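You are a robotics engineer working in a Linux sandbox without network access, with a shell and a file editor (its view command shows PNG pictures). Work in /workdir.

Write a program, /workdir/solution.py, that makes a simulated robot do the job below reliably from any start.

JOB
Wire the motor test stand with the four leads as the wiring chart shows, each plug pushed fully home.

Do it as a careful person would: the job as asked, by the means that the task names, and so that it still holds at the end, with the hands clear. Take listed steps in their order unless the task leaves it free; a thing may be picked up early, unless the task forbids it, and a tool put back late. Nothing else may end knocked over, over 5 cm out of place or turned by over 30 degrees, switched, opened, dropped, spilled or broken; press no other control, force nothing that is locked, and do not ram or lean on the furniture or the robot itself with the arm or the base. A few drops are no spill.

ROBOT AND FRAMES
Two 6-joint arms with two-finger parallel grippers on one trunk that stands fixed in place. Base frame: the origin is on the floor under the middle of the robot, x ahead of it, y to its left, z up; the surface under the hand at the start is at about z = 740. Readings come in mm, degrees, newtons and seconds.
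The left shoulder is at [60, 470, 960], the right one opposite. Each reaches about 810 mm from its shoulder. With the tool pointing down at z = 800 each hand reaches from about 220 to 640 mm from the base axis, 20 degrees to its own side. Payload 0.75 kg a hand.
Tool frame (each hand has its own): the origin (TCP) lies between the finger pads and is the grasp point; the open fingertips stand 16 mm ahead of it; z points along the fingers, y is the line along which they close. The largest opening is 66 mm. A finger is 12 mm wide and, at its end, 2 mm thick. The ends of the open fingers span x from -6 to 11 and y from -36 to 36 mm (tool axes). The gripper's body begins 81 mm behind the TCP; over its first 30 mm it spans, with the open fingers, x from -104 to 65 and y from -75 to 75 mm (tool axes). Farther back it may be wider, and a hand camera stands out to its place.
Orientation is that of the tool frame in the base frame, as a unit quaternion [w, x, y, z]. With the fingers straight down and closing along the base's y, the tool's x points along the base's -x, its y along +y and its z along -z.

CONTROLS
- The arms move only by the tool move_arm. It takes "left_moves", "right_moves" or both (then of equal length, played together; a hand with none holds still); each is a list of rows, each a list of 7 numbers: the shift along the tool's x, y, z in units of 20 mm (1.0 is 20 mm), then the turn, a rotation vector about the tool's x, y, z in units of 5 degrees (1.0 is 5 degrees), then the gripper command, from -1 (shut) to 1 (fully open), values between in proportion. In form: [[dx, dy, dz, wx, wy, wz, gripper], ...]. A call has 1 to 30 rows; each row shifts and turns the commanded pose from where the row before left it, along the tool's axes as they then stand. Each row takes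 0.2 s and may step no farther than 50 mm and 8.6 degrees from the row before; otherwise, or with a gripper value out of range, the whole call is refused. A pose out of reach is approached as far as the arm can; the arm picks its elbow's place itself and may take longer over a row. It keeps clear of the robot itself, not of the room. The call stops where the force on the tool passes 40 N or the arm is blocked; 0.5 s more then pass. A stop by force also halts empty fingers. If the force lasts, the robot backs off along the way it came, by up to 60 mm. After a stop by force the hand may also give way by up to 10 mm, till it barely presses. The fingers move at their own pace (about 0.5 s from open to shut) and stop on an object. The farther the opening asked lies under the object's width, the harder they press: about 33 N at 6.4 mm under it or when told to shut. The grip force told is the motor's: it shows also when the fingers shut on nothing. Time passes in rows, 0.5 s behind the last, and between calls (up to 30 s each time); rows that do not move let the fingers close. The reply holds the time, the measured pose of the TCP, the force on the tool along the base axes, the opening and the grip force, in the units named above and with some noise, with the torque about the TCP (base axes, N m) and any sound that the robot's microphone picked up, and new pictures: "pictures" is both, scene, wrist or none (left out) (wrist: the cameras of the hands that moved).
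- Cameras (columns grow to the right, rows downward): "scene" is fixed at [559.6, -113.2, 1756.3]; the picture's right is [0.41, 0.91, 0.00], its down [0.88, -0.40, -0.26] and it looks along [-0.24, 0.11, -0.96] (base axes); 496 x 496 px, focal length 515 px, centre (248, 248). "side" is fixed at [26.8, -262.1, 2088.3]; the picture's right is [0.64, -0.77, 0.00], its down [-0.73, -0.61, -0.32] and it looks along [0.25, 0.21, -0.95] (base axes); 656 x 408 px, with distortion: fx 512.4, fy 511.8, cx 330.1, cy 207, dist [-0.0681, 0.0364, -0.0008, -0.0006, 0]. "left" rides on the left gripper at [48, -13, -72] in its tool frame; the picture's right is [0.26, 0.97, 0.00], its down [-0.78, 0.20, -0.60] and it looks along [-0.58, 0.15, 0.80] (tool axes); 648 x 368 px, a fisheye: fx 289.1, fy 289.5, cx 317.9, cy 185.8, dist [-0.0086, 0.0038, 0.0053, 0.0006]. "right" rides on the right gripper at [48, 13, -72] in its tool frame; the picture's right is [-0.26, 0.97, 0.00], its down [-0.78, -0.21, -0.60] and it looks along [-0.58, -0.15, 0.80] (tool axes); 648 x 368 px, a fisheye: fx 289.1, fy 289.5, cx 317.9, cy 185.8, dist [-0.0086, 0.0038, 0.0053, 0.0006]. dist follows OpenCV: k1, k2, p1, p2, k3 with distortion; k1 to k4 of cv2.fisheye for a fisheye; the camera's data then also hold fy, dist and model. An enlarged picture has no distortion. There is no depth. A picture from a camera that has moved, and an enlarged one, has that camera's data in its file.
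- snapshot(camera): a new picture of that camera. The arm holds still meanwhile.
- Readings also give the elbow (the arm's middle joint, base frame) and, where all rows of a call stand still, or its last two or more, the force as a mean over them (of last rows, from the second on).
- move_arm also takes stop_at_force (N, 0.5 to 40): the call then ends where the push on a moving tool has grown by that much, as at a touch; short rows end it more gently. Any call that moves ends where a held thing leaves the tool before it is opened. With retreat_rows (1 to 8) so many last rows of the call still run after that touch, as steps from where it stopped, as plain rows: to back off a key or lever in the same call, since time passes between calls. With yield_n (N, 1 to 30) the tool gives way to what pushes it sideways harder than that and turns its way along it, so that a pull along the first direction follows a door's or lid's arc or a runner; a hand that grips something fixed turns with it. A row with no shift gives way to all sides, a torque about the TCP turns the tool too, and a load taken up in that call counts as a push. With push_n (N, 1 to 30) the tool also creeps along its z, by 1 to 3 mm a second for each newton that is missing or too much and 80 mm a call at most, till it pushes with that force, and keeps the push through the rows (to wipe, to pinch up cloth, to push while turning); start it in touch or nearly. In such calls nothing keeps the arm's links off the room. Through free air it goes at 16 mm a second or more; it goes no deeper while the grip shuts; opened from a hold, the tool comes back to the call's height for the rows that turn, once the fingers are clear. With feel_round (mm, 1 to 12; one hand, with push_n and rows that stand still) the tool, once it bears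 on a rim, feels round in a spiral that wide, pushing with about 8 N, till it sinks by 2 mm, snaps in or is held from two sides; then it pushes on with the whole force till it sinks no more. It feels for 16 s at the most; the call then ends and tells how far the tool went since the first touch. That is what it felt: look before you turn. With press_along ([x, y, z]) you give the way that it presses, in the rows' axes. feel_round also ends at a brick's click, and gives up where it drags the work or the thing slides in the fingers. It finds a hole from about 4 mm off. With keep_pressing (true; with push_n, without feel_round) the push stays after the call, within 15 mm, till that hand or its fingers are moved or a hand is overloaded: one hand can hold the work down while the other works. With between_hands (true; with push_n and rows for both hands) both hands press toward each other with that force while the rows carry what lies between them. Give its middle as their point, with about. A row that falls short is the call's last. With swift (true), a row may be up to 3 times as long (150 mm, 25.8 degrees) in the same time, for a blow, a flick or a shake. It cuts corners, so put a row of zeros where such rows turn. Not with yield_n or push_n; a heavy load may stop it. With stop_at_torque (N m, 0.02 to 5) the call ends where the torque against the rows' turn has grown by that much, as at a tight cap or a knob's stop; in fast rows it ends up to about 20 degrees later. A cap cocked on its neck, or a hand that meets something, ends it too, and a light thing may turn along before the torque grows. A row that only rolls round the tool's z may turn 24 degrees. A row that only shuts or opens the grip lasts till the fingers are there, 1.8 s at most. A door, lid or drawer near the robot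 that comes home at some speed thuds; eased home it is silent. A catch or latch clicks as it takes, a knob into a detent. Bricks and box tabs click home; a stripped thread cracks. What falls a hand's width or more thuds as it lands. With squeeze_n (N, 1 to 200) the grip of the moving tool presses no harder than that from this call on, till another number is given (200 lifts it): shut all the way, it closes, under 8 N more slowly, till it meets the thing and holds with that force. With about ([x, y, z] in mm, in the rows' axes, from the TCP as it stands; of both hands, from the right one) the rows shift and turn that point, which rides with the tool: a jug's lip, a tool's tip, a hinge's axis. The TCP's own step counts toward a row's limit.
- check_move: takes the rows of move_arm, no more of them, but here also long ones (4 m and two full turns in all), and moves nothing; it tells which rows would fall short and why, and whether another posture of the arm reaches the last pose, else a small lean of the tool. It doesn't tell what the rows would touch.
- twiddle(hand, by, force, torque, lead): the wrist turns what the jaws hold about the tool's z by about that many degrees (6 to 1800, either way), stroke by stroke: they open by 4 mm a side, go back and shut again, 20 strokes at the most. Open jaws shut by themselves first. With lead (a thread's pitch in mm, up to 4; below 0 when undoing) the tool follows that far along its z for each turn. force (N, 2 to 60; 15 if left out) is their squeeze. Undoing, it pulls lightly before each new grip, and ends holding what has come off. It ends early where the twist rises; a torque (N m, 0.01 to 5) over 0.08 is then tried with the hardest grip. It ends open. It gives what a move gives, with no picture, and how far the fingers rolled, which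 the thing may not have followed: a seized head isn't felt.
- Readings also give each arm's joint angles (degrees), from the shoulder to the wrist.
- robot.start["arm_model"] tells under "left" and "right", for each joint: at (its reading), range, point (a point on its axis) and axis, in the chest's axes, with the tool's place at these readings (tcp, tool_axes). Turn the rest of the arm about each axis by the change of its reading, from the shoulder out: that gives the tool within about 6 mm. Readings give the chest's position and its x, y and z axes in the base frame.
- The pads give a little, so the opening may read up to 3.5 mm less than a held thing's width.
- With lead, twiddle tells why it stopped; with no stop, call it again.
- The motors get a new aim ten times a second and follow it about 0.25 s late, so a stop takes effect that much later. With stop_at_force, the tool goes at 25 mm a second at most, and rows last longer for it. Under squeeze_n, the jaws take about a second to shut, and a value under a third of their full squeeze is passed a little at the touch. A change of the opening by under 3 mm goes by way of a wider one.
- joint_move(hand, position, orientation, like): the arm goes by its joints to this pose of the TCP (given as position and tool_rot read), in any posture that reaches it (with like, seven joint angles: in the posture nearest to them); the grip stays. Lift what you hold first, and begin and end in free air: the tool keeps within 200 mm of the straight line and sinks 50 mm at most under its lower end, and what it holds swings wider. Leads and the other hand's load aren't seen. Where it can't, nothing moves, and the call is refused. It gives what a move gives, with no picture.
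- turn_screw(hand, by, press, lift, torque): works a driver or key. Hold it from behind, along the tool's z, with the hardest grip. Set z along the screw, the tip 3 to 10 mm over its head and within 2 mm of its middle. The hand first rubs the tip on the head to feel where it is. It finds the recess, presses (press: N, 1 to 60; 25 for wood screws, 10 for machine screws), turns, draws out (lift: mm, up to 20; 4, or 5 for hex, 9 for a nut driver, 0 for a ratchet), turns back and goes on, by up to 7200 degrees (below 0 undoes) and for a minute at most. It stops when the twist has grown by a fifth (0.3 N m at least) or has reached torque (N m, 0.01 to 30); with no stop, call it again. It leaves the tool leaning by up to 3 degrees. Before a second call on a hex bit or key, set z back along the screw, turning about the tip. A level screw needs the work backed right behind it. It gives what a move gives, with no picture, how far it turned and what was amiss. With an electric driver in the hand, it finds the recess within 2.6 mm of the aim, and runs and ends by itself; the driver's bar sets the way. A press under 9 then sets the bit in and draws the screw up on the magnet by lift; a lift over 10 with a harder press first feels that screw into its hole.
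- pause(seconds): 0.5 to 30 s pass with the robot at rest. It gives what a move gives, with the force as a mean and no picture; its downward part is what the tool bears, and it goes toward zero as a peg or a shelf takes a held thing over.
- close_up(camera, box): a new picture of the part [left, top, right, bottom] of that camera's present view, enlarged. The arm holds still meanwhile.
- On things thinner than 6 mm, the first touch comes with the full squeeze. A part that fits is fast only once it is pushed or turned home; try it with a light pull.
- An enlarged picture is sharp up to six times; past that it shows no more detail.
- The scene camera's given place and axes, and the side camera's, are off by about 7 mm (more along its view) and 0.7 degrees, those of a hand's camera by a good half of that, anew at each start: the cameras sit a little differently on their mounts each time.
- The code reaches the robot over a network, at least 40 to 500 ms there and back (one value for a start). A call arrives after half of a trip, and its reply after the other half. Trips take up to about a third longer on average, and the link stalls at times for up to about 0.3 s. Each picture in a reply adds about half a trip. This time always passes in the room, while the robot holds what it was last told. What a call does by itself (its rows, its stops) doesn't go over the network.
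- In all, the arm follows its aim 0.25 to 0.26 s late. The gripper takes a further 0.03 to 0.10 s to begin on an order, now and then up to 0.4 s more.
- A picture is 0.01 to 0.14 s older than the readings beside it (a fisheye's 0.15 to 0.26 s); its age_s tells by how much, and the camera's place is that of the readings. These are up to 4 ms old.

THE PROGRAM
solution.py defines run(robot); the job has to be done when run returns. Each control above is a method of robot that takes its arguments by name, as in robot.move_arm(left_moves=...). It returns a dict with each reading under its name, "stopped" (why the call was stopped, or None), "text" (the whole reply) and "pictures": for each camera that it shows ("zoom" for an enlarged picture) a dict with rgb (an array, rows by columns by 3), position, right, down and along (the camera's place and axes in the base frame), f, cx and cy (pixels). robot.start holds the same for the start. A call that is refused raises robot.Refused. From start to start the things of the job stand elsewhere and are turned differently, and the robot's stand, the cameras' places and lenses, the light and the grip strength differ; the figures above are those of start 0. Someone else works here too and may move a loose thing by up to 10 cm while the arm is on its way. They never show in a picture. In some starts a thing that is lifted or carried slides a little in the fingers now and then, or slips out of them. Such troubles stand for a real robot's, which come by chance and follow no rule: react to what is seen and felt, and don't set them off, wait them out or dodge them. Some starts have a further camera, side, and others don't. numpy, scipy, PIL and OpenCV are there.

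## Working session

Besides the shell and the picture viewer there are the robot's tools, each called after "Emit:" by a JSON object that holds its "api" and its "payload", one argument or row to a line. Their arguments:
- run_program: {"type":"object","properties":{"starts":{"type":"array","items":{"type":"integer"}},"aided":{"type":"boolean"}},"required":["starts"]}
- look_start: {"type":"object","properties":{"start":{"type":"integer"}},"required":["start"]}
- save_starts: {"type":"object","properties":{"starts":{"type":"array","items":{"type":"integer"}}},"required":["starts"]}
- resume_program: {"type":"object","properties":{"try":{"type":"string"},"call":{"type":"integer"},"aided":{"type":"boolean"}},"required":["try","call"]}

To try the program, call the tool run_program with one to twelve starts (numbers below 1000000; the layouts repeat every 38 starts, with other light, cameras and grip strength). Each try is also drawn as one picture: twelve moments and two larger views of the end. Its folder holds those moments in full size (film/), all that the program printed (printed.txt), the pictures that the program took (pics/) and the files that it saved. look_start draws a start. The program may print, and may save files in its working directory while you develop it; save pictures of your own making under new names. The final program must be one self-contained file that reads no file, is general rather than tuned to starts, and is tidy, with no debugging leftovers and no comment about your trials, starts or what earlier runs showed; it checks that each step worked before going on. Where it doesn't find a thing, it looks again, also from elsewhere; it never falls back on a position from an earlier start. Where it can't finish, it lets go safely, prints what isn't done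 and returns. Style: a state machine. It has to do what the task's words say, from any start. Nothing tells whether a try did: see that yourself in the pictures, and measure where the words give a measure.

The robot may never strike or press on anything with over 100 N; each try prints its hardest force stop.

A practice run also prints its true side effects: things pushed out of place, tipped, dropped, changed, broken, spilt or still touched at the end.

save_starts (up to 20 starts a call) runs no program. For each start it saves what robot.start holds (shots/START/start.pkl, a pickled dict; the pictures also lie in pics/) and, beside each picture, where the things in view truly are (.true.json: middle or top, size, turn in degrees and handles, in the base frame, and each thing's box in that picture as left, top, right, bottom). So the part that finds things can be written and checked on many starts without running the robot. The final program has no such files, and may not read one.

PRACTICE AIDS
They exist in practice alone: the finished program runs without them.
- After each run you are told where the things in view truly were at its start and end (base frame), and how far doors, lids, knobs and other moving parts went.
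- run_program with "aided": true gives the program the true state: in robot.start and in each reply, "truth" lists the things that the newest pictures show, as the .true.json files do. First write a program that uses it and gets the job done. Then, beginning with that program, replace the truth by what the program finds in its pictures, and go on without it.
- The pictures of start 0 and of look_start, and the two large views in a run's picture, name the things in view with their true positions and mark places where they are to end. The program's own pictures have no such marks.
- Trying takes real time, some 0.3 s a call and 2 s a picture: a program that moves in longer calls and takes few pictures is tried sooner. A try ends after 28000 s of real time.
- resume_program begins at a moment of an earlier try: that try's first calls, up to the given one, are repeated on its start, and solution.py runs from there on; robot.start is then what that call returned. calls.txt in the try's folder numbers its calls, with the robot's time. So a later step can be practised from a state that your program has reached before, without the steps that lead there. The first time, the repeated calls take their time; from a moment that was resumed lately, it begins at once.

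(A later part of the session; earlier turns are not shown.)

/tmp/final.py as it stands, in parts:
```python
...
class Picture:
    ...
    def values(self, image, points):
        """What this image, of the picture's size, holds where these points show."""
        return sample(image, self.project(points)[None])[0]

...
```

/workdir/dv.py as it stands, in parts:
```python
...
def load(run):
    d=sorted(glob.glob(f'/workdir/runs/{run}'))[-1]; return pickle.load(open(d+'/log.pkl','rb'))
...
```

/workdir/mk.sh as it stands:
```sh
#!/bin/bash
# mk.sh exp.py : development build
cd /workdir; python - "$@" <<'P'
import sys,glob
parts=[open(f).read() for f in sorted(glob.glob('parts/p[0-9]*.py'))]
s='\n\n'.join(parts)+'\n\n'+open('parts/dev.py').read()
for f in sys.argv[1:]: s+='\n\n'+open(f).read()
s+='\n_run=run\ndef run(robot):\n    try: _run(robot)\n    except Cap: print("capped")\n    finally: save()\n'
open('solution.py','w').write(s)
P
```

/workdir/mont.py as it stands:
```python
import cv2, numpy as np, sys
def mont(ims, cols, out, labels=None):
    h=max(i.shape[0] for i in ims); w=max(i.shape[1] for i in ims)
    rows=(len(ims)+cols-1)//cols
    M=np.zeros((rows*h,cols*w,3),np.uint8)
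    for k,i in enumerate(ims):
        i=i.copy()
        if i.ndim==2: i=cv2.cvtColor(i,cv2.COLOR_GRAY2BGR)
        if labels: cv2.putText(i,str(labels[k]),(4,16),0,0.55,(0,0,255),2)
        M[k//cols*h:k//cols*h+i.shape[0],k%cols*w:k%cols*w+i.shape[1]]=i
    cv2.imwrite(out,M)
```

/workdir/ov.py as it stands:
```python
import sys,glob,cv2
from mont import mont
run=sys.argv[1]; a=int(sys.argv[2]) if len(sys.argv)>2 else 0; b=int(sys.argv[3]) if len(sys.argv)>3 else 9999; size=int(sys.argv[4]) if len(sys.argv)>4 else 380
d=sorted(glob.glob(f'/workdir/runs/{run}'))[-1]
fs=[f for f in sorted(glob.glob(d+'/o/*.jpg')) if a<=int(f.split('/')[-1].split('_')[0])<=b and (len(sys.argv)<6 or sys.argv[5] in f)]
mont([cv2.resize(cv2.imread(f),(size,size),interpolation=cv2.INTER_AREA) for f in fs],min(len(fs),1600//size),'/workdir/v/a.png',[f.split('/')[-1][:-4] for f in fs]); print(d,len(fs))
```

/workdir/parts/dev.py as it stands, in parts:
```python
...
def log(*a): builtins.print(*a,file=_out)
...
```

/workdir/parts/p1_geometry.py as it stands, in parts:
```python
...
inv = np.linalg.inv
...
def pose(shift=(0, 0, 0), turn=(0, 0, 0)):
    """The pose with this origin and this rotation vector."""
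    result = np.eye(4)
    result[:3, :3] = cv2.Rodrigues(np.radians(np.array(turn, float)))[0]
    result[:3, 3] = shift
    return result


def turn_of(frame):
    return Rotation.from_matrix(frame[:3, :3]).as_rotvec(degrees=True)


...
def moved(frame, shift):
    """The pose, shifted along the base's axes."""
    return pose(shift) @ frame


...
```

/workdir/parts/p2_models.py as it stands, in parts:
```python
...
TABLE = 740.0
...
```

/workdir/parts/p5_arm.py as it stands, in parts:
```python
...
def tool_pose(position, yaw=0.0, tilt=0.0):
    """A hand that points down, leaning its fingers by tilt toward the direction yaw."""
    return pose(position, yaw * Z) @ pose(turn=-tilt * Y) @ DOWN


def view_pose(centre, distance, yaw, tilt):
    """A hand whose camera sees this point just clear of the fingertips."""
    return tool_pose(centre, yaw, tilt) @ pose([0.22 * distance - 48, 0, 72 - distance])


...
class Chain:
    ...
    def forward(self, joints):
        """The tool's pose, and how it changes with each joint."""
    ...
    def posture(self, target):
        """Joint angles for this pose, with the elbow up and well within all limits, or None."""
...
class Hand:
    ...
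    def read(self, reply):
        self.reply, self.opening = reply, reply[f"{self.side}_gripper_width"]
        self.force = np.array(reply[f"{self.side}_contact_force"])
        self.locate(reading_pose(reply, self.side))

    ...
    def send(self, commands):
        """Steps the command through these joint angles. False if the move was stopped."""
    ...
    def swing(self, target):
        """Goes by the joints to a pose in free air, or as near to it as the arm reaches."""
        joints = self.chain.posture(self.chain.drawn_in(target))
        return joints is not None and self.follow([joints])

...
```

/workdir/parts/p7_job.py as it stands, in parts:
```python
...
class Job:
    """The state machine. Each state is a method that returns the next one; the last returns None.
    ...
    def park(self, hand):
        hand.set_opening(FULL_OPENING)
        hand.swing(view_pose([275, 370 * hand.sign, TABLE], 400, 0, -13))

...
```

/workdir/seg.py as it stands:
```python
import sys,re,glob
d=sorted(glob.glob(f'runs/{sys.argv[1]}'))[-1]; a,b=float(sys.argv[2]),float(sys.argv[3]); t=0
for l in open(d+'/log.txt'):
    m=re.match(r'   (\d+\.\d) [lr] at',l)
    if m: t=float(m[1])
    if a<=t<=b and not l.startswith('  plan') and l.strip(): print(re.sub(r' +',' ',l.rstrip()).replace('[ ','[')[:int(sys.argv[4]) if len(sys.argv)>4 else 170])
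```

```bash
cd /workdir; python seg.py 022_start15 427 431 600 | grep reach;  python seg.py 022_start15 536 539 600 | grep reach; python - <<'E'
import pickle,numpy as np,re,glob
np.set_printoptions(precision=1,suppress=True,linewidth=150)
L,M=pickle.load(open('/workdir/runs/022_start15/log.pkl','rb'))
for m in M:
    if 414<m['t']<433 or 522<m['t']<547 or 800<m['t']<826: print(round(m['t'],1),m['q'],[l for l in m['text'].split('\n') if 'reach' in l or 'allow' in l][:1])
for d in sorted(glob.glob('/workdir/runs/022*')):
    L,M=pickle.load(open(d+'/log.pkl','rb')); import collections
    c=collections.Counter(re.sub(r'[-\d.]+','#',l)[:230] for m in M for l in m['text'].split('\n') if 'reach' in l or 'allow' in l); print(d[-8:],sum(c.values()))
    if '15' in d[-3:]:
        for k,v in c.items(): print(v,k)
E
grep -n "" runs/022_start15/calls.txt | sed -n 262,266p | cut -c1-300
```

```text
 427.6 l at [214.9 114.6 783.6] 2 err [3. -1.2 4.9] F [2.2 -1.6 3.7] w 23.6 g 0.0 ["left hand out of reach, approached as far as the arm can: row 2 (row 2: the arm would meet the robot's body; short by 4.0 mm and 0.0 degrees)"]
 428.8 l at [214.8 114.8 782.2] 6 err [4.6 -0.5 17.3] F [1.3 -0.7 5.1] w 23.6 g 0.0 ["left hand out of reach, approached as far as the arm can: row 1 (row 1: the arm would meet the robot's body; short by 4.0 mm and 0.0 degrees)"]
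 430.9 l at [214.7 115. 781.8] 6 err [4.3 -0.9 17. ] F [1.5 -0.6 3.5] w 23.6 g 0.0 ["left hand out of reach, approached as far as the arm can: row 1 (row 1: the arm would meet the robot's body; short by 4.0 mm and 0.0 degrees)"]
 537.2 l at [223.4 187.3 759.6] 5 err [11.1 67.8 -18.9] F [-1.6 6.6 12. ] w 23.4 g 0.2 ["left hand out of reach, approached as far as the arm can: row 5 (row 5: the arm would meet the robot's body; short by 18.0 mm and 1.0 degrees)"]
 538.6 l at [223.7 187.2 758.9] 16 err [13.7 68.3 -5.9] F [-4. 16.1 20.4] w 23.3 g 0.0 ["left hand out of reach, approached as far as the arm can: row 2 (row 2: the arm would meet the robot's body; short by 5.0 mm and 1.0 degrees)"]
415.1 [68.3 18.4 88.4 -1.1 83.7  1.1] ["left joints allow a turn about the tool's z of: [170.0, -170.0]"]
422.4 [ 62.3  21.4  94.7   4.9  74.8 165.7] ["left joints allow a turn about the tool's z of: [340.0, -10.0]"]
424.2 [ 63.9  28.7 100.1   5.6  62.2 166.8] ["left joints allow a turn about the tool's z of: [340.0, 0.0]"]
426.2 [ 63.9  28.9 100.2   5.8  62.  166.8] ["left joints allow a turn about the tool's z of: [340.0, 0.0]"]
427.6 [ 63.9  31.2 102.3   6.   57.3 166.8] ["left hand out of reach, approached as far as the arm can: row 2 (row 2: the arm would meet the robot's body; short by 4.0 mm and 0.0 degrees)"]
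428.8 [ 63.9  31.4 102.3   6.   57.1 166.8] ["left hand out of reach, approached as far as the arm can: row 1 (row 1: the arm would meet the robot's body; short by 4.0 mm and 0.0 degrees)"]
430.9 [ 63.8  31.5 102.3   6.1  57.1 166.7] ["left hand out of reach, approached as far as the arm can: row 1 (row 1: the arm would meet the robot's body; short by 4.0 mm and 0.0 degrees)"]
432.3 [ 64.   31.7 102.3   6.2  57.6 166.1] ["left joints allow a turn about the tool's z of: [340.0, -10.0]"]
523.4 [68.5 22.7 82.   9.1 87.9 -8.6] ["left joints allow a turn about the tool's z of: [160.0, -180.0]"]
530.5 [ 58.2   9.1 104.7   5.   68.7 163.3] ["left joints allow a turn about the tool's z of: [330.0, -10.0]"]
532.7 [ 58.1  11.2 125.8   0.4  45.9 167.5] ["left joints allow a turn about the tool's z of: [340.0, 0.0]"]
535.1 [ 58.1  11.3 126.1   0.1  45.4 168.2] ["left joints allow a turn about the tool's z of: [340.0, 0.0]"]
537.2 [ 58.9  22.9 124.9   3.3  33.6 165.8] ["left hand out of reach, approached as far as the arm can: row 5 (row 5: the arm would meet the robot's body; short by 18.0 mm and 1.0 degrees)"]
538.6 [ 58.7  23.3 124.4   3.6  34.3 165.3] ["left hand out of reach, approached as far as the arm can: row 2 (row 2: the arm would meet the robot's body; short by 5.0 mm and 1.0 degrees)"]
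540.6 [ 58.7  23.4 124.3   3.6  34.4 165.2] ["left hand out of reach, approached as far as the arm can: row 1 (row 1: the arm would meet the robot's body; short by 6.0 mm and 1.0 degrees)"]
542.3 [ 60.1  23.4 124.3   4.4  34.8 165. ] ["left joints allow a turn about the tool's z of: [80.0, -10.0]"]
544.5 [ 58.8  23.2 124.3   4.3  34.7 164.7] ["left joints allow a turn about the tool's z of: [30.0, 0.0]"]
545.9 [ 59.4  23.2 122.2   6.   35.8 163.8] ["left joints allow a turn about the tool's z of: [340.0, -10.0]"]
800.4 [66.4 14.  93.3 -1.3 83.1 -1.3] ["left joints allow a turn about the tool's z of: [170.0, -170.0]"]
807.7 [ 45.8  16.8 107.8  24.3  66.8 149. ] ["left joints allow a turn about the tool's z of: [320.0, -20.0]"]
809.6 [ 50.5  25.  112.7  28.2  54.6 143.5] ["left joints allow a turn about the tool's z of: [310.0, -30.0]"]
811.9 [ 50.6  25.1 112.7  28.3  54.5 143.4] ["left joints allow a turn about the tool's z of: [310.0, -30.0]"]
813.3 [ 51.7  28.9 113.2  31.6  50.2 140.4] ["left joints allow a turn about the tool's z of: [310.0, -30.0]"]
815.5 [ 53.2  31.  113.3  34.2  48.4 138.5] ["left joints allow a turn about the tool's z of: [310.0, -30.0]"]
819.5 [ 55.6  28.7 114.9  28.9  44.3 144.6] ["left joints allow a turn about the tool's z of: [40.0, 0.0]"]
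820.9 [ 55.5  28.3 115.2  28.5  44.  144.5] ["left joints allow a turn about the tool's z of: [320.0, -30.0]"]
822.4 [ 55.6  28.4 115.1  28.4  44.1 144.7] ["left joints allow a turn about the tool's z of: [40.0, 0.0]"]
824.6 [ 51.4  18.4 105.5  20.8  63.3 154.9] ["left joints allow a turn about the tool's z of: [330.0, -20.0]"]
2_start1 331
_start12 259
_start15 350
236 left joints allow a turn about the tool's z of: [#, #]
96 right joints allow a turn about the tool's z of: [#, #]
18 left hand out of reach, approached as far as the arm can: row # (row #: the arm would meet the robot's body; short by # mm and # degrees)
_start17 272
_start22 259
_start26 267
2_start3 235
_start33 261
262:262 427.6 s move_arm
263:263 428.8 s move_arm
264:264 429.3 s close_up
265:265 430.9 s move_arm
266:266 432.3 s move_arm
```

```bash
cd /workdir; python seg.py 022_start1 378 426 150; python ov.py 022_start1 130 147 400; grep -l joint_move *.py parts_old*/*.py; grep -n "joint_move" -A3 parts_old1/*.py e[1-4].py | head -40
```

```text
 378.5 r at [388.1 51.6 804.4] 4 err [-0.6 0.3 1.7] F [2.6 1.6 3.8] w 51.8 g 0.1
 [131] orange 0.72: share 0.67 n 299 cost 2.4 [399.5 71.1 751.3] hd 50.2 [-4.1 0.2]
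 380.1 r at [387.1 52.1 802.8] 1 err [-1.6 0.8 0.1] F [0.3 0.5 3.1] w 34.9 g 0.1
 381.1 r at [384.8 52. 776.7] 2 err [0.8 -0.5 -1.2] F [-7.7 -12.6 2.4] w 34.9 g 0.0
 382.7 r at [383.6 52.9 764.5] 5 err [-0.3 0.4 0.5] F [-3.8 -7.3 4.3] w 34.9 g 0.0
 [132] orange 0.73: share 0.60 n 288 cost 0.0 [399.5 71.6 752.3] hd 50.2 [-4.2 0.3]
GRASP error [-0.65 0.19 -0.15]
 384.2 r at [384. 52.9 764.4] 1 err [-0. 0.4 0.4] F [-5. -9.4 3.5] w 20.2 g 33.4
STATE lift
 385.6 r at [380. 38.2 824. ] 4 err [0.5 -1.3 -1.5] F [6.5 14.1 -5.3] w 20.2 g 33.4
 [133] held: share 0.62 n 265 cost 2.5 [395.4 56.7 811.2] hd 50.4 [-2.7 0.1]
HELD [-2.61 0.15 0.25] [0.8 -0.08 0.01]
STATE carry
 389.3 r at [399.8 -32.4 823.5] 12 err [-7.2 9.5 1.1] F [1.9 5.1 -8.2] w 20.2 g 32.6
STATE align
 [134] both: share 0.71 n 212 cost 0.0 [424.3 -30.3 811.2] hd 2.9 [0.5 0.1]
 [134] both: share 1.00 n 96 cost 0.2 [485.4 48.8 775.6] hd 0.0 [-0.3 -0.1]
REL [-50.03 11.29 35.35] [0.83 0.27 2.86] held [-16.53 0. 22.39] [-2.47 0.17 0.37]
 390.9 r at [425.5 -41.8 789.5] 2 err [0.1 -0.3 1.3] F [-4.1 -2.7 1.4] w 20.2 g 33.1
 391.8 r at [437.3 -41.1 786.9] 1 err [-2.1 0.4 -1.4] F [-9.9 -8.1 1.5] w 20.2 g 32.7
 [135] both: share 0.69 n 254 cost 0.0 [462.4 -40.7 774.5] hd -0.3 [-0. -0.1]
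 [135] both: share 0.98 n 160 cost 0.0 [485.8 49.8 775.4] hd 0.6 [-0.2 -0. ]
REL [-13.47 -0.41 -1.2 ] [0.16 -0.09 -0.91] held [-16.53 -0.03 22.43] [-2.45 0.17 0.36]
 393.7 r at [446.6 -40.1 787.9] 5 err [-1.3 0.8 -0.1] F [-10.1 -7.9 1.5] w 20.2 g 33.1
STATE push
 [136] both: share 0.68 n 254 cost 0.0 [470.9 -39.3 775.4] hd 0.7 [-0.3 0.2]
 [136] both: share 0.99 n 148 cost 0.0 [484.6 49.9 775.9] hd 1.0 [-0.1 -0. ]
REL [-4.32 0.99 -0.73] [-0.15 0.2 -0.3 ] held [-16.49 -0.01 22.37] [-2.37 0.19 0.35]
PRESS 0
 395.5 r at [448.6 -40.6 788. ] 4 err [1.6 0.5 -0.4] F [-2.7 2.9 0.7] w 20.2 g 33.2
 [137] both: share 0.69 n 256 cost 0.0 [472.8 -39.8 775.7] hd 0.9 [-0.1 0. ]
 [137] both: share 1.00 n 137 cost 0.0 [483.9 49.7 776.1] hd 1.1 [-0.1 0.1]
REL [-1.95 0.68 -0.52] [-0.04 -0.04 -0.24] held [-16.49 -0.02 22.39] [-2.3 0.2 0.32]
PRESS 0
 397.2 r at [449.7 -41. 787.7] 4 err [0.8 0.4 -1. ] F [-6. 0.2 0. ] w 19.8 g 33.2
 [138] both: share 0.68 n 249 cost 0.0 [473.8 -40.2 775.4] hd 1.3 [-0.1 0.2]
 [138] both: share 0.99 n 136 cost 0.0 [483.8 49.6 776.3] hd 1.2 [-0. 0.1]
REL [-0.96 0.43 -0.97] [-0.07 0.12 0.12] held [-16.48 -0.01 22.35] [-2.29 0.17 0.31]
PRESS 3
 398.9 r at [452.4 -41.1 788.1] 4 err [2.4 0.3 -0.7] F [-4.3 3.6 0.7] w 19.8 g 32.7
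 [139] both: share 0.68 n 250 cost 0.0 [476.7 -40.2 776.1] hd 1.7 [0.1 -1.1]
 [139] both: share 1.00 n 132 cost 0.0 [484.1 50. 775.9] hd 1.1 [-0.1 -0. ]
REL [1.82 0.07 0.36] [0.13 -1.08 0.59] held [-16.68 -0.02 22.03] [-2.15 -0.8 0.23]
PRESS 6
 400.6 r at [454.3 -41.4 788.4] 4 err [1.3 -0.4 0.1] F [-14.6 -5.3 -0.8] w 19.8 g 33.4
 [140] both: share 0.65 n 258 cost 2.0 [478.5 -40.1 776.4] hd 2.0 [-0.2 -0.5]
 [140] both: share 1.00 n 131 cost 0.0 [484.6 50.2 776. ] hd 1.1 [-0.1 0. ]
REL [3.25 -0.08 0.24] [-0.05 -0.5 0.92] held [-16.64 -0.04 22.08] [-2.17 -0.64 0.17]
PRESS 9
 402.7 r at [456.5 -41. 788.7] 4 err [1.6 -0.3 -0.2] F [-19.9 -6.6 -0.8] w 19.8 g 32.8
 [141] both: share 0.64 n 251 cost 0.4 [480.6 -39.8 776.5] hd 2.2 [0.1 -0.2]
 [141] both: share 1.00 n 130 cost 0.0 [484.4 50.2 776.1] hd 1.1 [-0.1 0.1]
REL [5.53 0.28 0.31] [0.23 -0.24 1.17] held [-16.62 0.03 22.09] [-1.93 -0.56 0.29]
PRESS 11
 404.8 r at [459.8 -40.4 788.5] 4 err [2.9 -0.2 -0.4] F [-21.1 -6.3 0.7] w 19.8 g 33.2
 [142] both: share 0.65 n 249 cost 0.0 [484.2 -39.5 776.5] hd 1.8 [-0.2 -0.1]
 [142] both: share 1.00 n 128 cost 0.0 [485. 50.1 775.9] hd 0.9 [-0.2 0.1]
REL [8.89 0.51 0.31] [-0.02 -0.16 0.95] held [-16.58 0.03 22.1 ] [-1.79 -0.45 0.32]
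PRESS 13
 406.5 r at [462. -40.3 788.7] 4 err [1.4 -0.3 -0.2] F [-26.7 -9.1 0.9] w 19.8 g 33.2 ['heard: snap']
 [143] both: share 0.62 n 251 cost 1.9 [486.3 -39.1 776.1] hd 2.0 [-0.3 -0. ]
 [143] both: share 1.00 n 126 cost 0.0 [484.7 50.2 775.7] hd 1.0 [-0.1 0.2]
REL [11.1 0.9 0.32] [-0.17 -0.2 0.99] held [-16.51 0.07 22.16] [-1.59 -0.26 0.35]
PRESS 13
 408.6 r at [462.1 -40.1 788.8] 4 err [0.1 -0.6 0.2] F [-29. -11.9 1.9] w 19.8 g 32.8
 [144] both: share 0.61 n 249 cost 2.2 [486.5 -39. 776.1] hd 1.7 [-0.2 0.2]
 [144] both: share 1.00 n 125 cost 0.0 [484.8 50.2 775.6] hd 1.0 [-0.1 0.1]
REL [11.16 0.97 0.29] [-0.15 0.1 0.74] held [-16.47 0.04 22.19] [-1.46 -0.17 0.28]
PRESS 0
 410.7 r at [462.2 -40.9 789. ] 4 err [0.4 -1.5 0.5] F [-12.2 -10.4 4.8] w 19.8 g 33.0
STATE release
 412.6 r at [461.7 -41.1 788.8] 1 err [-0.1 -1.7 0.3] F [-2.7 -2.3 -0.5] w 34.9 g 0.0
 414.4 r at [459.7 -47.8 888.3] 6 err [4.8 -6.3 -1.7] F [-1. 1.4 -7.2] w 34.9 g 0.0 ['heard: pop']
 415.8 r at [470.7 -43.5 893.8] 4 err [5. -4. 0.5] F [-15.1 -16.5 -2.6] w 65.9 g 0.0
 [145] inspect orange -0.19 0.54: share 0.60 n 245 cost 0.3 [485.9 -38.9 776. ] hd 1.1 [-0. 1.1]
 [145] inspect orange -0.19 0.54: share 0.77 n 320 cost 0.2 [483.7 51.1 776.3] hd 1.0 [0.3 1.5]
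STATE choose
 PLAN grey [444. 6. 734.] -> servo t0f0 left direct st -13 op 29 dep -2.2 roll 7 tilt 27 yaw 0 hind 10.8 cost 15.2 post 7.5
STATE approach
 419.1 r at [307.1 -370.3 1070.1] 11 err [-2.7 -0.3 1.5] F [6.6 2.7 3.6] w 65.9 g 0.1
 421.9 l at [407.5 37.8 923.9] 10 err [-7. -3.6 -3.2] F [-10.1 12.8 -1.1] w 65.9 g 0.1
 [146] grey 0.69: share 0.36 n 184 cost 6.1 [452.5 -13.2 736.5] hd -59.2 [0.1 12.1]
STATE choose
 PLAN grey [444. 1. 740.] -> servo t0f0 right SHIFT st -8 op 29 dep 0.5 roll 26 tilt 0 yaw 0 hind 3.0 cost 19.7 post -1.5 close
STATE grasp
 425.4 l at [307.9 371.1 1070. ] 11 err [-1.9 1.1 1.4] F [7. -2.5 3.7] w 65.9 g 0.1
/workdir/runs/022_start1 18
```

View /workdir/v/a.png

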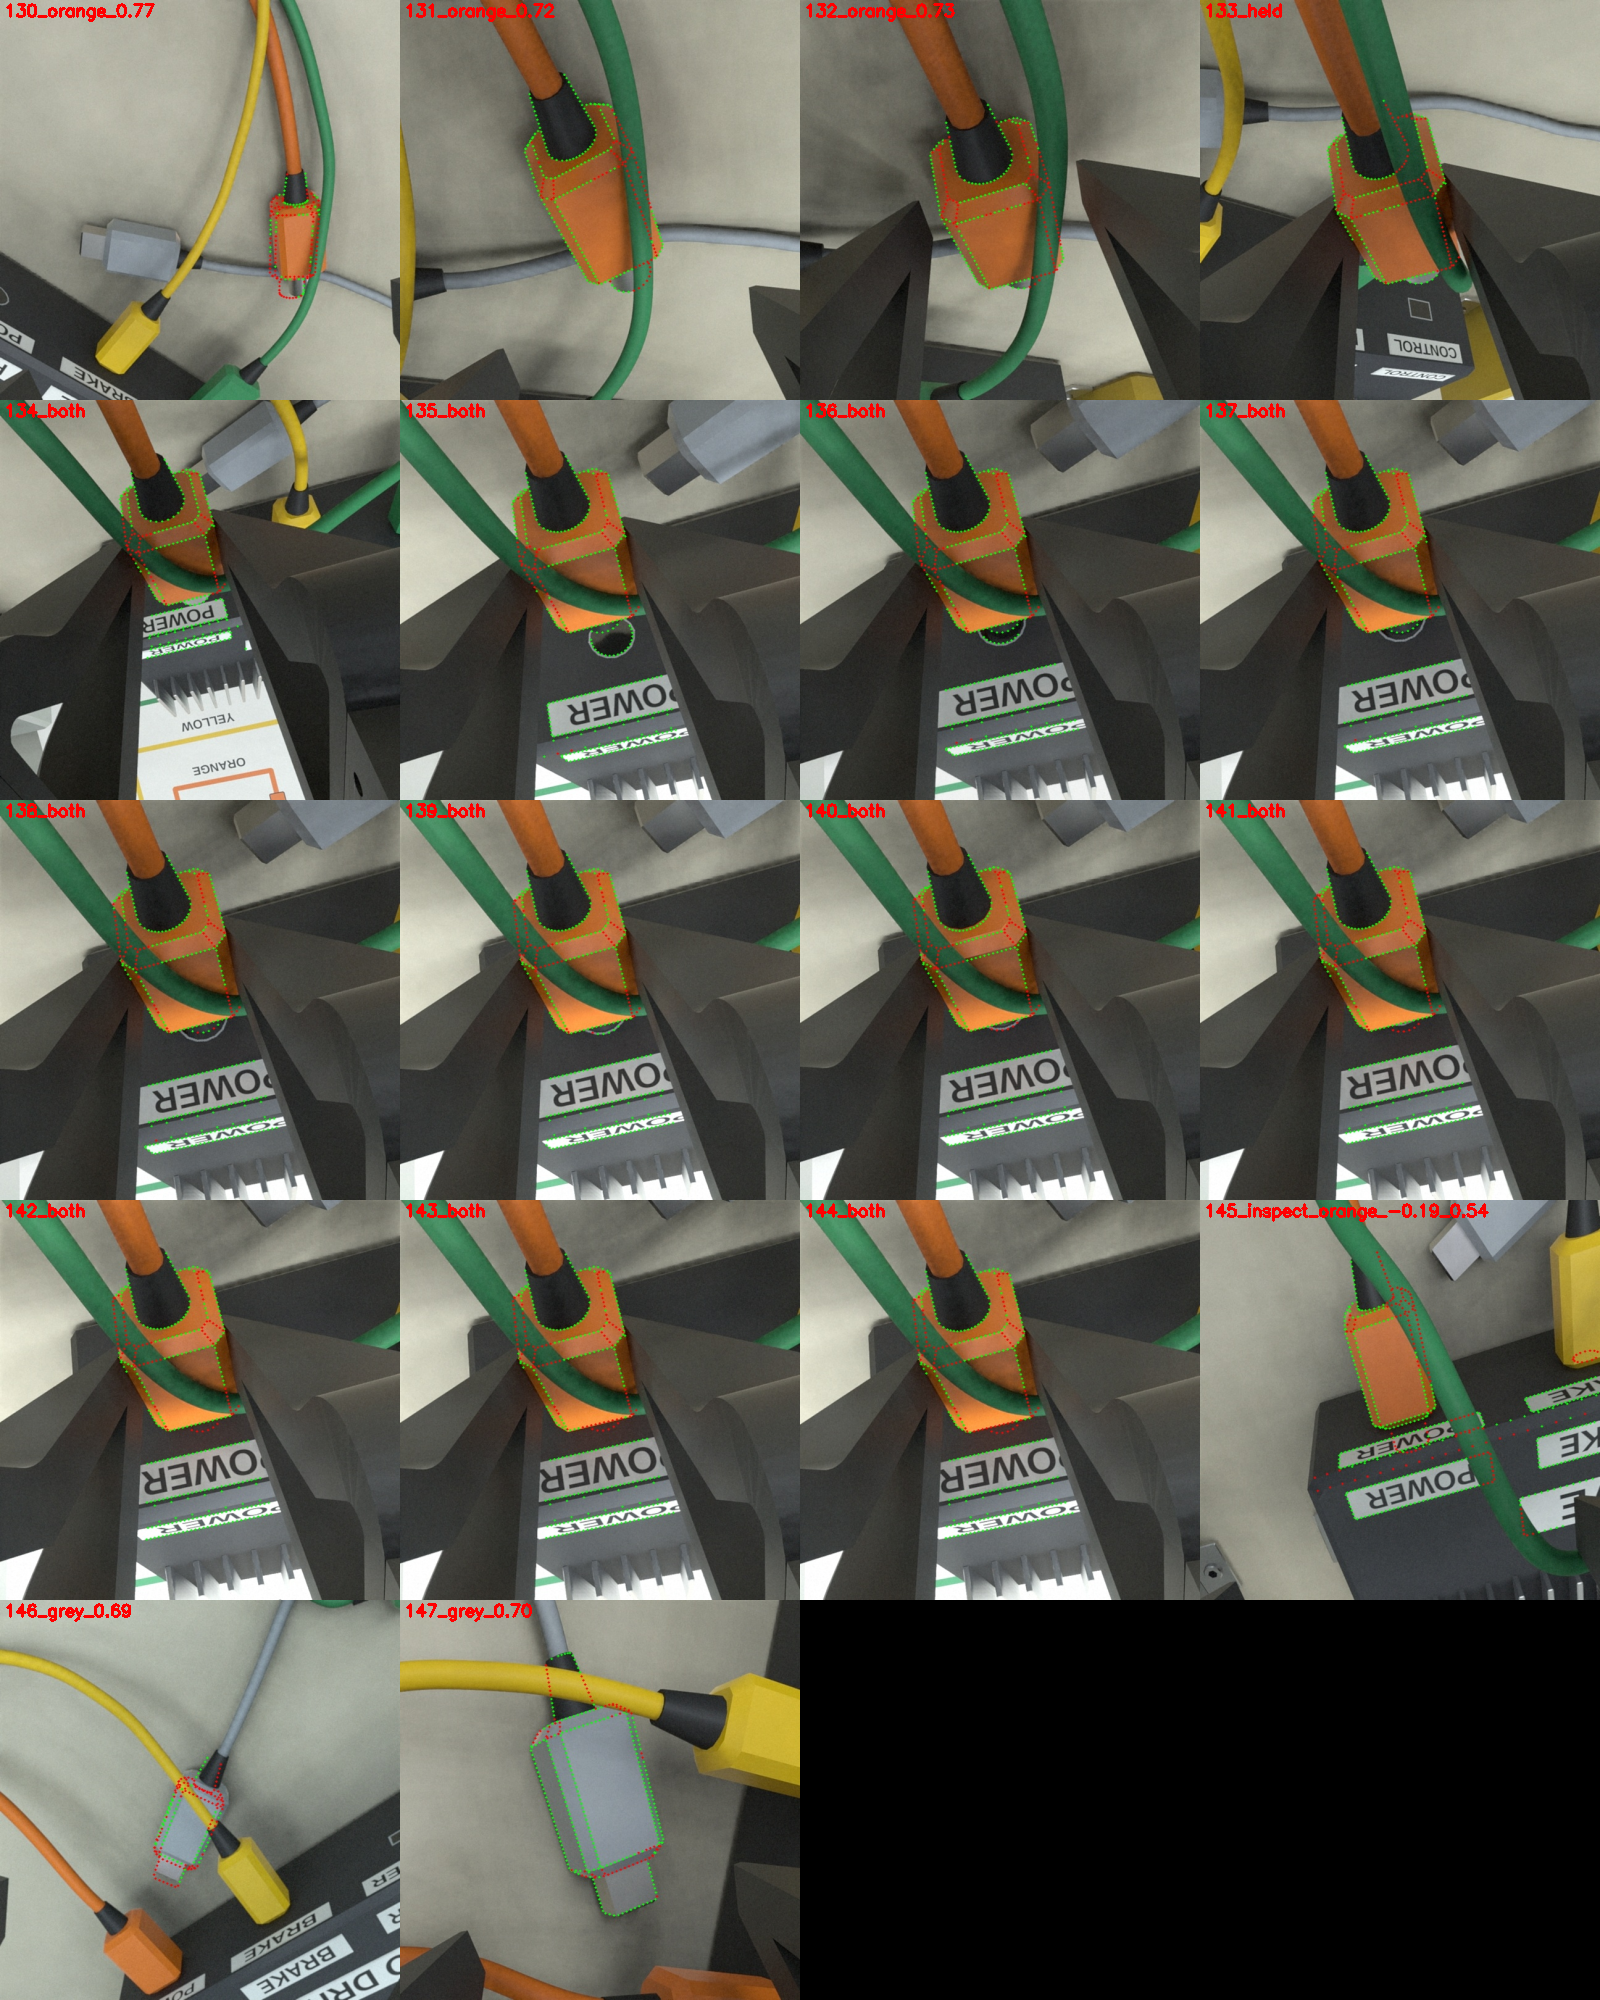

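```bash
cd /workdir; python - <<'E'
import re
t=0
for l in open('runs/022_start1/log.txt'):
    m=re.match(r'   (\d+\.\d) [lr] at',l)
    if m: t=float(m[1])
    if 100<t<235 and (l.lower().startswith('  plan') or l.startswith(('PLUGS','     ','STATE a','STATE s','STATE ch')) or re.match(r'  \[\d+\] (grey|orange|yellow|green)',l)): 
        if l.lower().startswith('  plan') and ('green' in l or ('yellow' in l and 'PLAN' not in l)): continue
        print(int(t),re.sub(r' +',' ',l.rstrip())[:140])
E
python seg.py 022_start17 200 234 150; python ov.py 022_start1 42 53 320
```

```text
118 STATE choose
118  plan orange [ 413. -384. 749.] -> motor t0f0 right direct st -17 op 35 dep 6.8 roll 0 tilt 20 yaw 0 hind 0.0 cost 0.2 post 1.7
118  plan orange [407. 16. 749.] -> servo t0f0 right direct st -17 op 29 dep 7.2 roll 0 tilt 15 yaw 0 hind 0.0 cost 0.8 post 1.7
118  PLAN grey [456. -78. 740.] -> servo t0f0 left direct st -26 op 29 dep -0.1 roll 14 tilt 34 yaw 0 hind 0.0 cost 5.8 post -1.8
118 STATE approach
120  [42] grey 0.00: share 0.00 n 193 cost 0.0 [460.8 -94.7 740.2] hd -73.4 [-4.5 0.8]
120 STATE survey
138 PLUGS
138  orange [ 412.73 -384.74 749.04] -89 0.98
138  yellow [ 331.36 -340.7 745.74] -74 0.95
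138  green [ 293.27 -457.75 743.51] -99 0.93
138  green [419.68 145.75 746.63] 64 0.99
138  orange [407.97 18.48 750.35] 92 0.98
138  yellow [200.17 132.09 746.33] 106 0.90
138  grey [443.57 6.23 734.12] -59 0.76
138 STATE choose
138  PLAN orange [ 413. -385. 749.] -> motor t0f0 right direct st -17 op 35 dep 6.8 roll 0 tilt 20 yaw 0 hind 0.0 cost 0.2 post 0.7
138  plan orange [408. 18. 750.] -> servo t0f0 right direct st -13 op 29 dep 6.8 roll 0 tilt 20 yaw 0 hind 8.0 cost 8.9 post 7.2
138  plan grey [444. 6. 734.] -> servo t0f0 left direct st -13 op 29 dep -2.2 roll 7 tilt 27 yaw 0 hind 10.8 cost 15.2 post 7.5
138 STATE approach
141  [51] orange 0.96: share 0.92 n 177 cost 0.1 [ 416.3 -399.6 748.6] hd -88.9 [ 0.8 -0.6]
141 STATE choose
141  plan orange [408. 18. 750.] -> servo t0f0 right direct st -13 op 29 dep 6.8 roll 0 tilt 20 yaw 0 hind 8.0 cost 8.9 post 7.2
141  plan grey [444. 6. 734.] -> servo t0f0 left direct st -13 op 29 dep -2.2 roll 7 tilt 27 yaw 0 hind 10.8 cost 15.2 post 7.5
141  PLAN orange [ 416. -383. 748.] -> motor t0f0 right direct st -17 op 35 dep 7.2 roll 0 tilt 15 yaw 0 hind 0.0 cost 0.3 post -0.3 close
147  [52] orange 0.97: share 0.82 n 313 cost 0.1 [ 411.5 -402.3 748.5] hd -89.1 [-0.2 0.4]
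151  [53] orange 0.99: share 0.86 n 330 cost 0.0 [ 411.6 -402.7 750.4] hd -89.2 [-0.3 0.5]
159 STATE align
183 STATE choose
183  PLAN yellow [ 331. -341. 746.] -> motor t0f0 right direct st -13 op 24 dep 4.3 roll 0 tilt 20 yaw 0 hind 0.0 cost 0.9 post 3.1
183  plan orange [408. 18. 750.] -> servo t0f0 right direct st -13 op 29 dep 6.8 roll 0 tilt 20 yaw 0 hind 8.0 cost 8.9 post 4.7
183  plan grey [444. 6. 734.] -> servo t0f0 left direct st -13 op 29 dep -2.2 roll 7 tilt 27 yaw 0 hind 10.8 cost 15.2 post 7.5
183 STATE approach
186  [67] yellow 0.88: share 0.90 n 160 cost 0.3 [ 333.4 -358.6 746.7] hd -74.3 [-0.3 0.9]
186 STATE choose
186  plan orange [408. 18. 750.] -> servo t0f0 right direct st -13 op 29 dep 6.8 roll 0 tilt 20 yaw 0 hind 8.0 cost 8.9 post 4.7
186  plan grey [444. 6. 734.] -> servo t0f0 left direct st -13 op 29 dep -2.2 roll 7 tilt 27 yaw 0 hind 10.8 cost 15.2 post 7.5
186  PLAN yellow [ 329. -342. 747.] -> motor t0f0 right direct st -17 op 30 dep -0.2 roll 0 tilt 20 yaw 0 hind 0.4 cost 1.2 post 2.1 close
191  [68] yellow 0.96: share 0.90 n 272 cost 0.1 [ 336.8 -362.5 748. ] hd -75.0 [-0.1 0.4]
196  [69] yellow 0.95: share 0.85 n 284 cost 0.0 [ 336.5 -362.2 748.5] hd -74.9 [-0.7 0.7]
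203 STATE align
227 STATE choose
227  plan orange [408. 18. 750.] -> servo t0f0 right direct st -13 op 29 dep 6.8 roll 0 tilt 20 yaw 0 hind 8.0 cost 8.9 post 4.7
227  PLAN yellow [200. 132. 746.] -> servo t0f0 left direct st -17 op 24 dep -0.1 roll 21 tilt 15 yaw 0 hind 0.0 cost 5.5 post -1.8
227  plan grey [444. 6. 734.] -> servo t0f0 left direct st -13 op 29 dep -2.2 roll 7 tilt 27 yaw 0 hind 10.8 cost 15.2 post 7.5
227 STATE approach
233  [83] yellow 0.97: share 0.86 n 156 cost 0.2 [203.2 124.6 741.6] hd 107.2 [-1.7 0.5]
233 STATE choose
233  plan orange [408. 18. 750.] -> servo t0f0 right direct st -13 op 29 dep 6.8 roll 0 tilt 20 yaw 0 hind 8.0 cost 8.9 post 4.7
233  plan grey [444. 6. 734.] -> servo t0f0 left direct st -13 op 29 dep -2.2 roll 7 tilt 27 yaw 0 hind 10.8 cost 15.2 post 7.5
233  PLAN yellow [208. 108. 742.] -> servo t0f0 left direct st -17 op 24 dep -0.5 roll 21 tilt 20 yaw 0 hind 0.0 cost 5.3 post -2.8 close
 200.6 l at [309.9 370.9 1070.2] 8 err [0.1 0.9 1.6] F [7.7 -4. 4.1] w 65.7 g 0.1
 203.0 r at [486.6 -249.9 945.3] 7 err [-2.3 5.9 -2. ] F [-13.3 -6.6 -3.2] w 66.0 g 0.1
 [57] orange 0.99: share 0.91 n 187 cost 0.0 [467.5 -280.7 748.1] hd -91.4 [0.9 -0.1]
STATE choose
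 PLAN orange [468. -264. 748.] -> motor t0f0 right direct st -17 op 35 dep 7.2 roll 0 tilt 15 yaw 0 hind 0.0 cost 0.3 post -0.3 close
STATE grasp
 208.3 r at [468.2 -260.1 881.6] 18 err [0.1 -0.5 0.3] F [12.1 6.7 -1.1] w 52.0 g 0.1
 209.9 r at [468.2 -258.4 803.4] 4 err [0.2 1.1 2.1] F [2.4 -0.1 2.9] w 52.0 g 0.1
 [58] orange 0.99: share 0.86 n 307 cost 0.1 [462.7 -285.1 749.1] hd -91.3 [0.4 0.1]
 212.0 r at [467.8 -258.6 801.6] 1 err [-0.2 0.9 0.4] F [0.6 -0.9 2.8] w 35.0 g 0.0
 213.2 r at [463.3 -261.7 773.3] 2 err [0.1 2.2 1.8] F [2.1 1.4 3.8] w 35.0 g 0.1
 215.3 r at [462.7 -263.1 757. ] 6 err [-0.5 0.9 -0.4] F [2.2 1.4 3.4] w 35.0 g 0.0
 [59] orange 0.96: share 0.88 n 333 cost 0.0 [462. -285.4 749.4] hd -91.3 [0.4 0.3]
 217.5 r at [462.2 -264.8 756.1] 3 err [-0.3 -0.6 -1.6] F [-10.2 -6.3 4.2] w 35.0 g 0.1
GRASP error [0.57 -0.25 -1.58]
 218.8 r at [462.9 -265.2 756.7] 1 err [0.4 -0.9 -1. ] F [-9.8 -6.1 3. ] w 20.0 g 21.8
STATE lift
 220.5 r at [463.5 -259. 815.9] 4 err [0.3 -3.9 -2.8] F [-0.3 -0.7 -5.7] w 21.2 g 0.0
 [60] held: share 0.11 n 222 cost 9.5 [461.1 -280.5 795.8] hd -102.3 [-7.3 10.2]
STATE lay_down
LAY at [415. -278.9 750.5] -92.18232275152785
 222.7 r at [464.2 -258. 817.6] 5 err [48.5 0.6 46.8] F [3.8 3.1 0.4] w 0.0 g 17.3 STOP stopped in row 1 (right hand): the held thing left the tool; t
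 223.9 r at [463.6 -258.5 776.2] 2 err [-0.7 -0.5 5.4] F [-0.7 0.2 9.5] w 0.0 g 17.8
STATE let_go
 226.1 r at [464.4 -257.9 776.4] 1 err [0.2 0.2 5.7] F [4.9 3.2 0.7] w 34.8 g 0.0
 228.2 r at [464.2 -254.8 880. ] 6 err [-0.3 -0.9 -10. ] F [-1.1 -0.7 -5.9] w 35.0 g 0.1
STATE approach
 232.7 r at [483.4 -250.3 948.2] 18 err [-0.6 0.9 0.7] F [-13. -5.9 -2.9] w 66.0 g 0.1
 [61] orange 1.00: share 0.93 n 185 cost 1.1 [485. -283.2 747.7] hd -89.3 [0.2 -0.3]
STATE choose
 PLAN orange [485. -266. 748.] -> motor t1f1 right direct st -17 op 35 dep 2.3 roll 14 tilt 20 yaw 0 hind 0.0 cost 2.8 post 0.5 close
STATE grasp
/workdir/runs/022_start1 12
```

View /workdir/v/a.png

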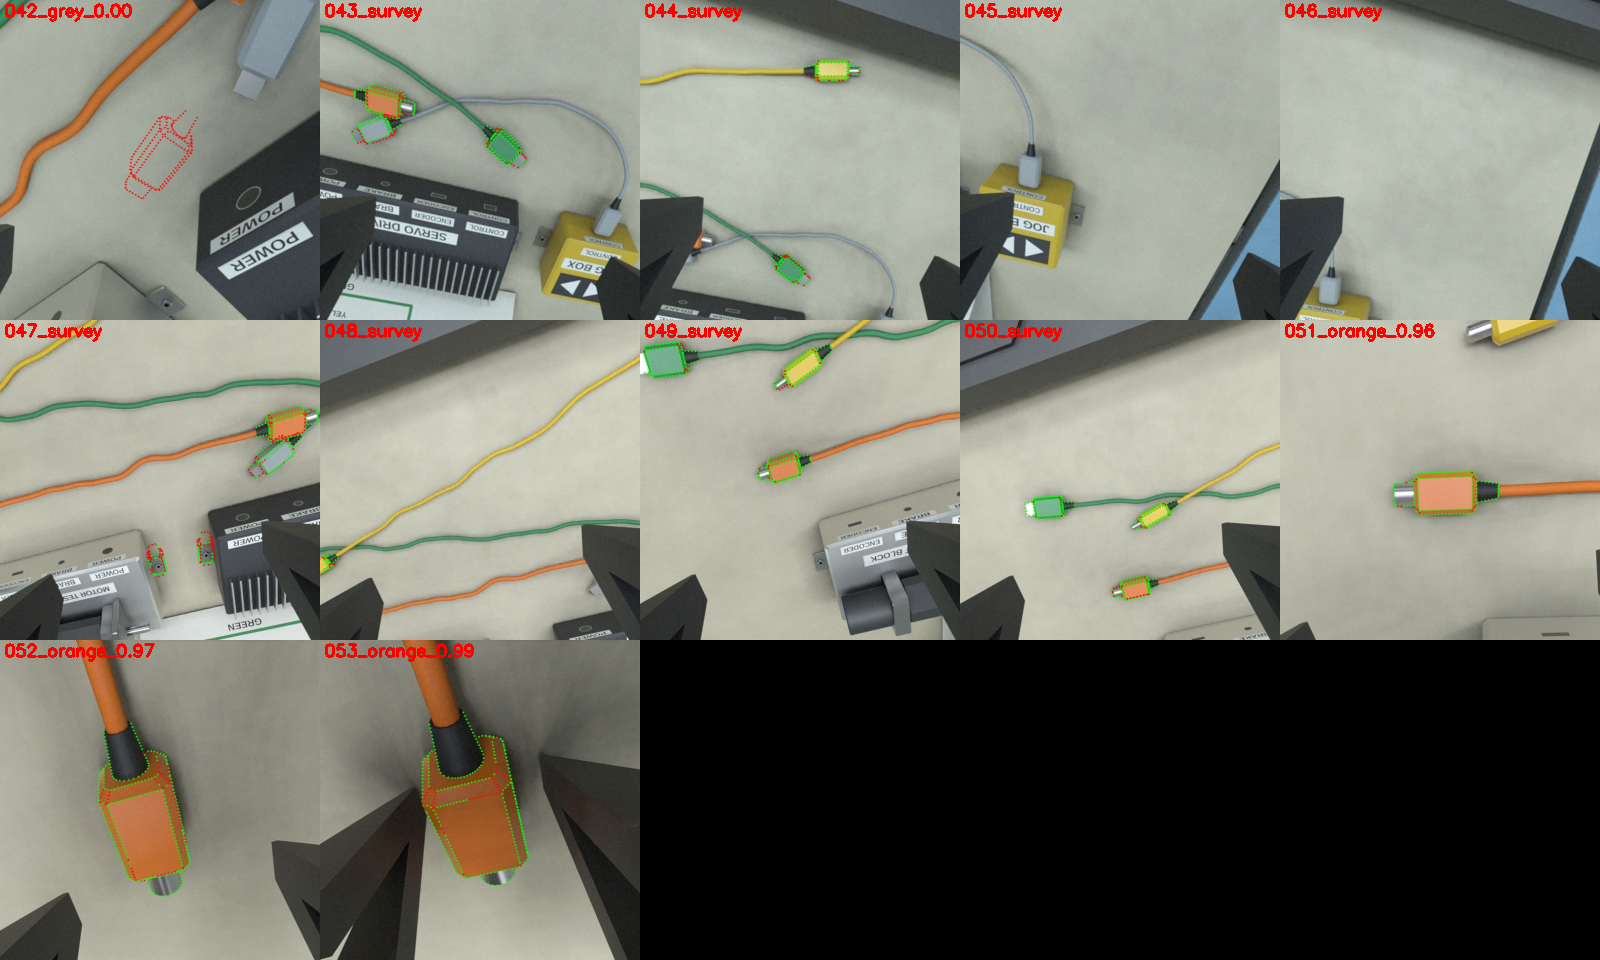

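```bash
cd /workdir; cat > e7.py <<'E'
def run(robot):
    J=Job(robot); rng=np.random.default_rng(1); out=[]
    for h in J.hands: J.park(h)
    h=J.hands[0]
    def short(r): return {k:v for k,v in r.items() if k not in('pictures',)}
    r=robot.check_move(left_moves=[[0,0,0,0,0,0,1]]); log('CHECK0',short(r)); log('cmd',h.chain.forward(h.command)[0], h.command-h.joints)
    def rows_to(h,targets,g):
        poses=[h.chain.forward(h.command-h.offsets)[0]]+targets
        st=[inv(a)@b for a,b in zip(poses,poses[1:])]
        return [[*(s[:3,3]/20).tolist(),*(turn_of(s)/5).tolist(),g] for s in st]
    first=True
    for i in range(520):
        h=J.hands[i%2]; hd=rng.uniform(-130,130); tilt=rng.choice([0,10,20,35,-20]); roll=rng.uniform(-35,35); z=rng.choice([757,765,800]); y=h.sign*rng.uniform(60,480); op=rng.choice([17,35,66])
        T=pose([330,y,z],hd*Z)@pose(turn=roll*X)@tool_pose([0,0,0],0,tilt)
        q=h.chain.posture(moved(T,60*Z))
        if q is None or h.chain.posture(T) is None or h.chain.posture(moved(T,-130*X)) is None: continue
        way=[h.chain.forward(j)[0] for j in np.linspace(h.command,q,7)[1:]]+[T]+[moved(T,-k*10*X) for k in range(1,21)]
        r=robot.check_move(**{h.side+'_moves':rows_to(h,way,float(2*op/66-1))})
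        out.append((h.side,T,op,r['text']))
        if first: log('CHECK1',short(r)); first=False
    pickle.dump(out,open('guard.pkl','wb'))
    # joint_move against rows
    h=J.hands[0]
    for P in (view_pose([330,250,TABLE],300,20,0),view_pose([450,100,TABLE],300,-20,10)):
        J.park(h); h.swing(P); C=h.chain.forward(h.command)[0]; log('rows  cmd',h.command,'q',h.joints,'lead',h.command-h.joints,h.friction_lead)
        keepc=h.command.copy(); J.park(h)
        x,y,z,w=Rotation.from_matrix(C[:3,:3]).as_quat()
        like=np.insert(keepc,2,0).tolist()
        r=robot.joint_move(hand='left',position=C[:3,3].tolist(),orientation=[w,x,y,z],like=like); h.read(r); h.command=keepc
        log('joint t',r['clock'],'q',h.joints,'lead',h.command-h.joints, r['text'][:100], r['text'][-200:])
        h.send([h.command]*3); log('still q',h.joints,'lead',h.command-h.joints)
        J.park(h)
        # to the present command
        C=h.chain.forward(h.command)[0]; x,y,z,w=Rotation.from_matrix(C[:3,:3]).as_quat(); log('before',h.reply['clock'],h.joints)
        r=robot.joint_move(hand='left',position=C[:3,3].tolist(),orientation=[w,x,y,z],like=np.insert(h.command,2,0).tolist()); h.read(r); log('after',r['clock'],h.joints)
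E
./mk.sh e7.py
```

```text
(no output)
```

Emit:
{"api": "run_program", "payload": {
  "starts": [15]
}}

```text
start 15: the program ran to its end; ended at 243 s after 429 calls; force stops 0; side effects: none; picture: runs/023_start15/film.png
truly, at the start (base frame, mm): orange lead middle [445.0, -61.0, 745.0]; orange plug middle [450.0, 142.0, 750.0], turned -2.0 degrees; orange plug middle [437.0, -264.0, 750.0], turned 178.0 degrees; grey lead middle [363.0, 266.0, 744.0]; grey plug middle [360.0, 449.0, 748.0], turned 1.0 degrees; grey plug middle [364.0, 84.0, 748.0], turned -179.0 degrees; yellow lead middle [254.0, -122.0, 743.0]; yellow plug middle [197.0, 125.0, 748.0], turned 14.0 degrees; yellow plug middle [307.0, -369.0, 748.0], turned -167.0 degrees; green lead middle [211.0, 81.0, 743.0]; green plug middle [192.0, 393.0, 747.0], turned 3.0 degrees; green plug middle [226.0, -231.0, 747.0], turned -177.0 degrees; wiring chart middle [722.0, 24.0, 873.0], turned -89.0 degrees
truly, at the end (base frame, mm): orange lead middle [445.0, -61.0, 745.0]; orange plug middle [450.0, 142.0, 750.0], turned -2.0 degrees; orange plug middle [437.0, -264.0, 750.0], turned 178.0 degrees; grey lead middle [363.0, 266.0, 744.0]; grey plug middle [360.0, 449.0, 748.0], turned 1.0 degrees; grey plug middle [364.0, 84.0, 748.0], turned -179.0 degrees; yellow lead middle [254.0, -122.0, 743.0]; yellow plug middle [197.0, 125.0, 748.0], turned 14.0 degrees; yellow plug middle [307.0, -369.0, 748.0], turned -167.0 degrees; green lead middle [211.0, 81.0, 743.0]; green plug middle [192.0, 393.0, 747.0], turned 3.0 degrees; green plug middle [226.0, -231.0, 747.0], turned -177.0 degrees
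```

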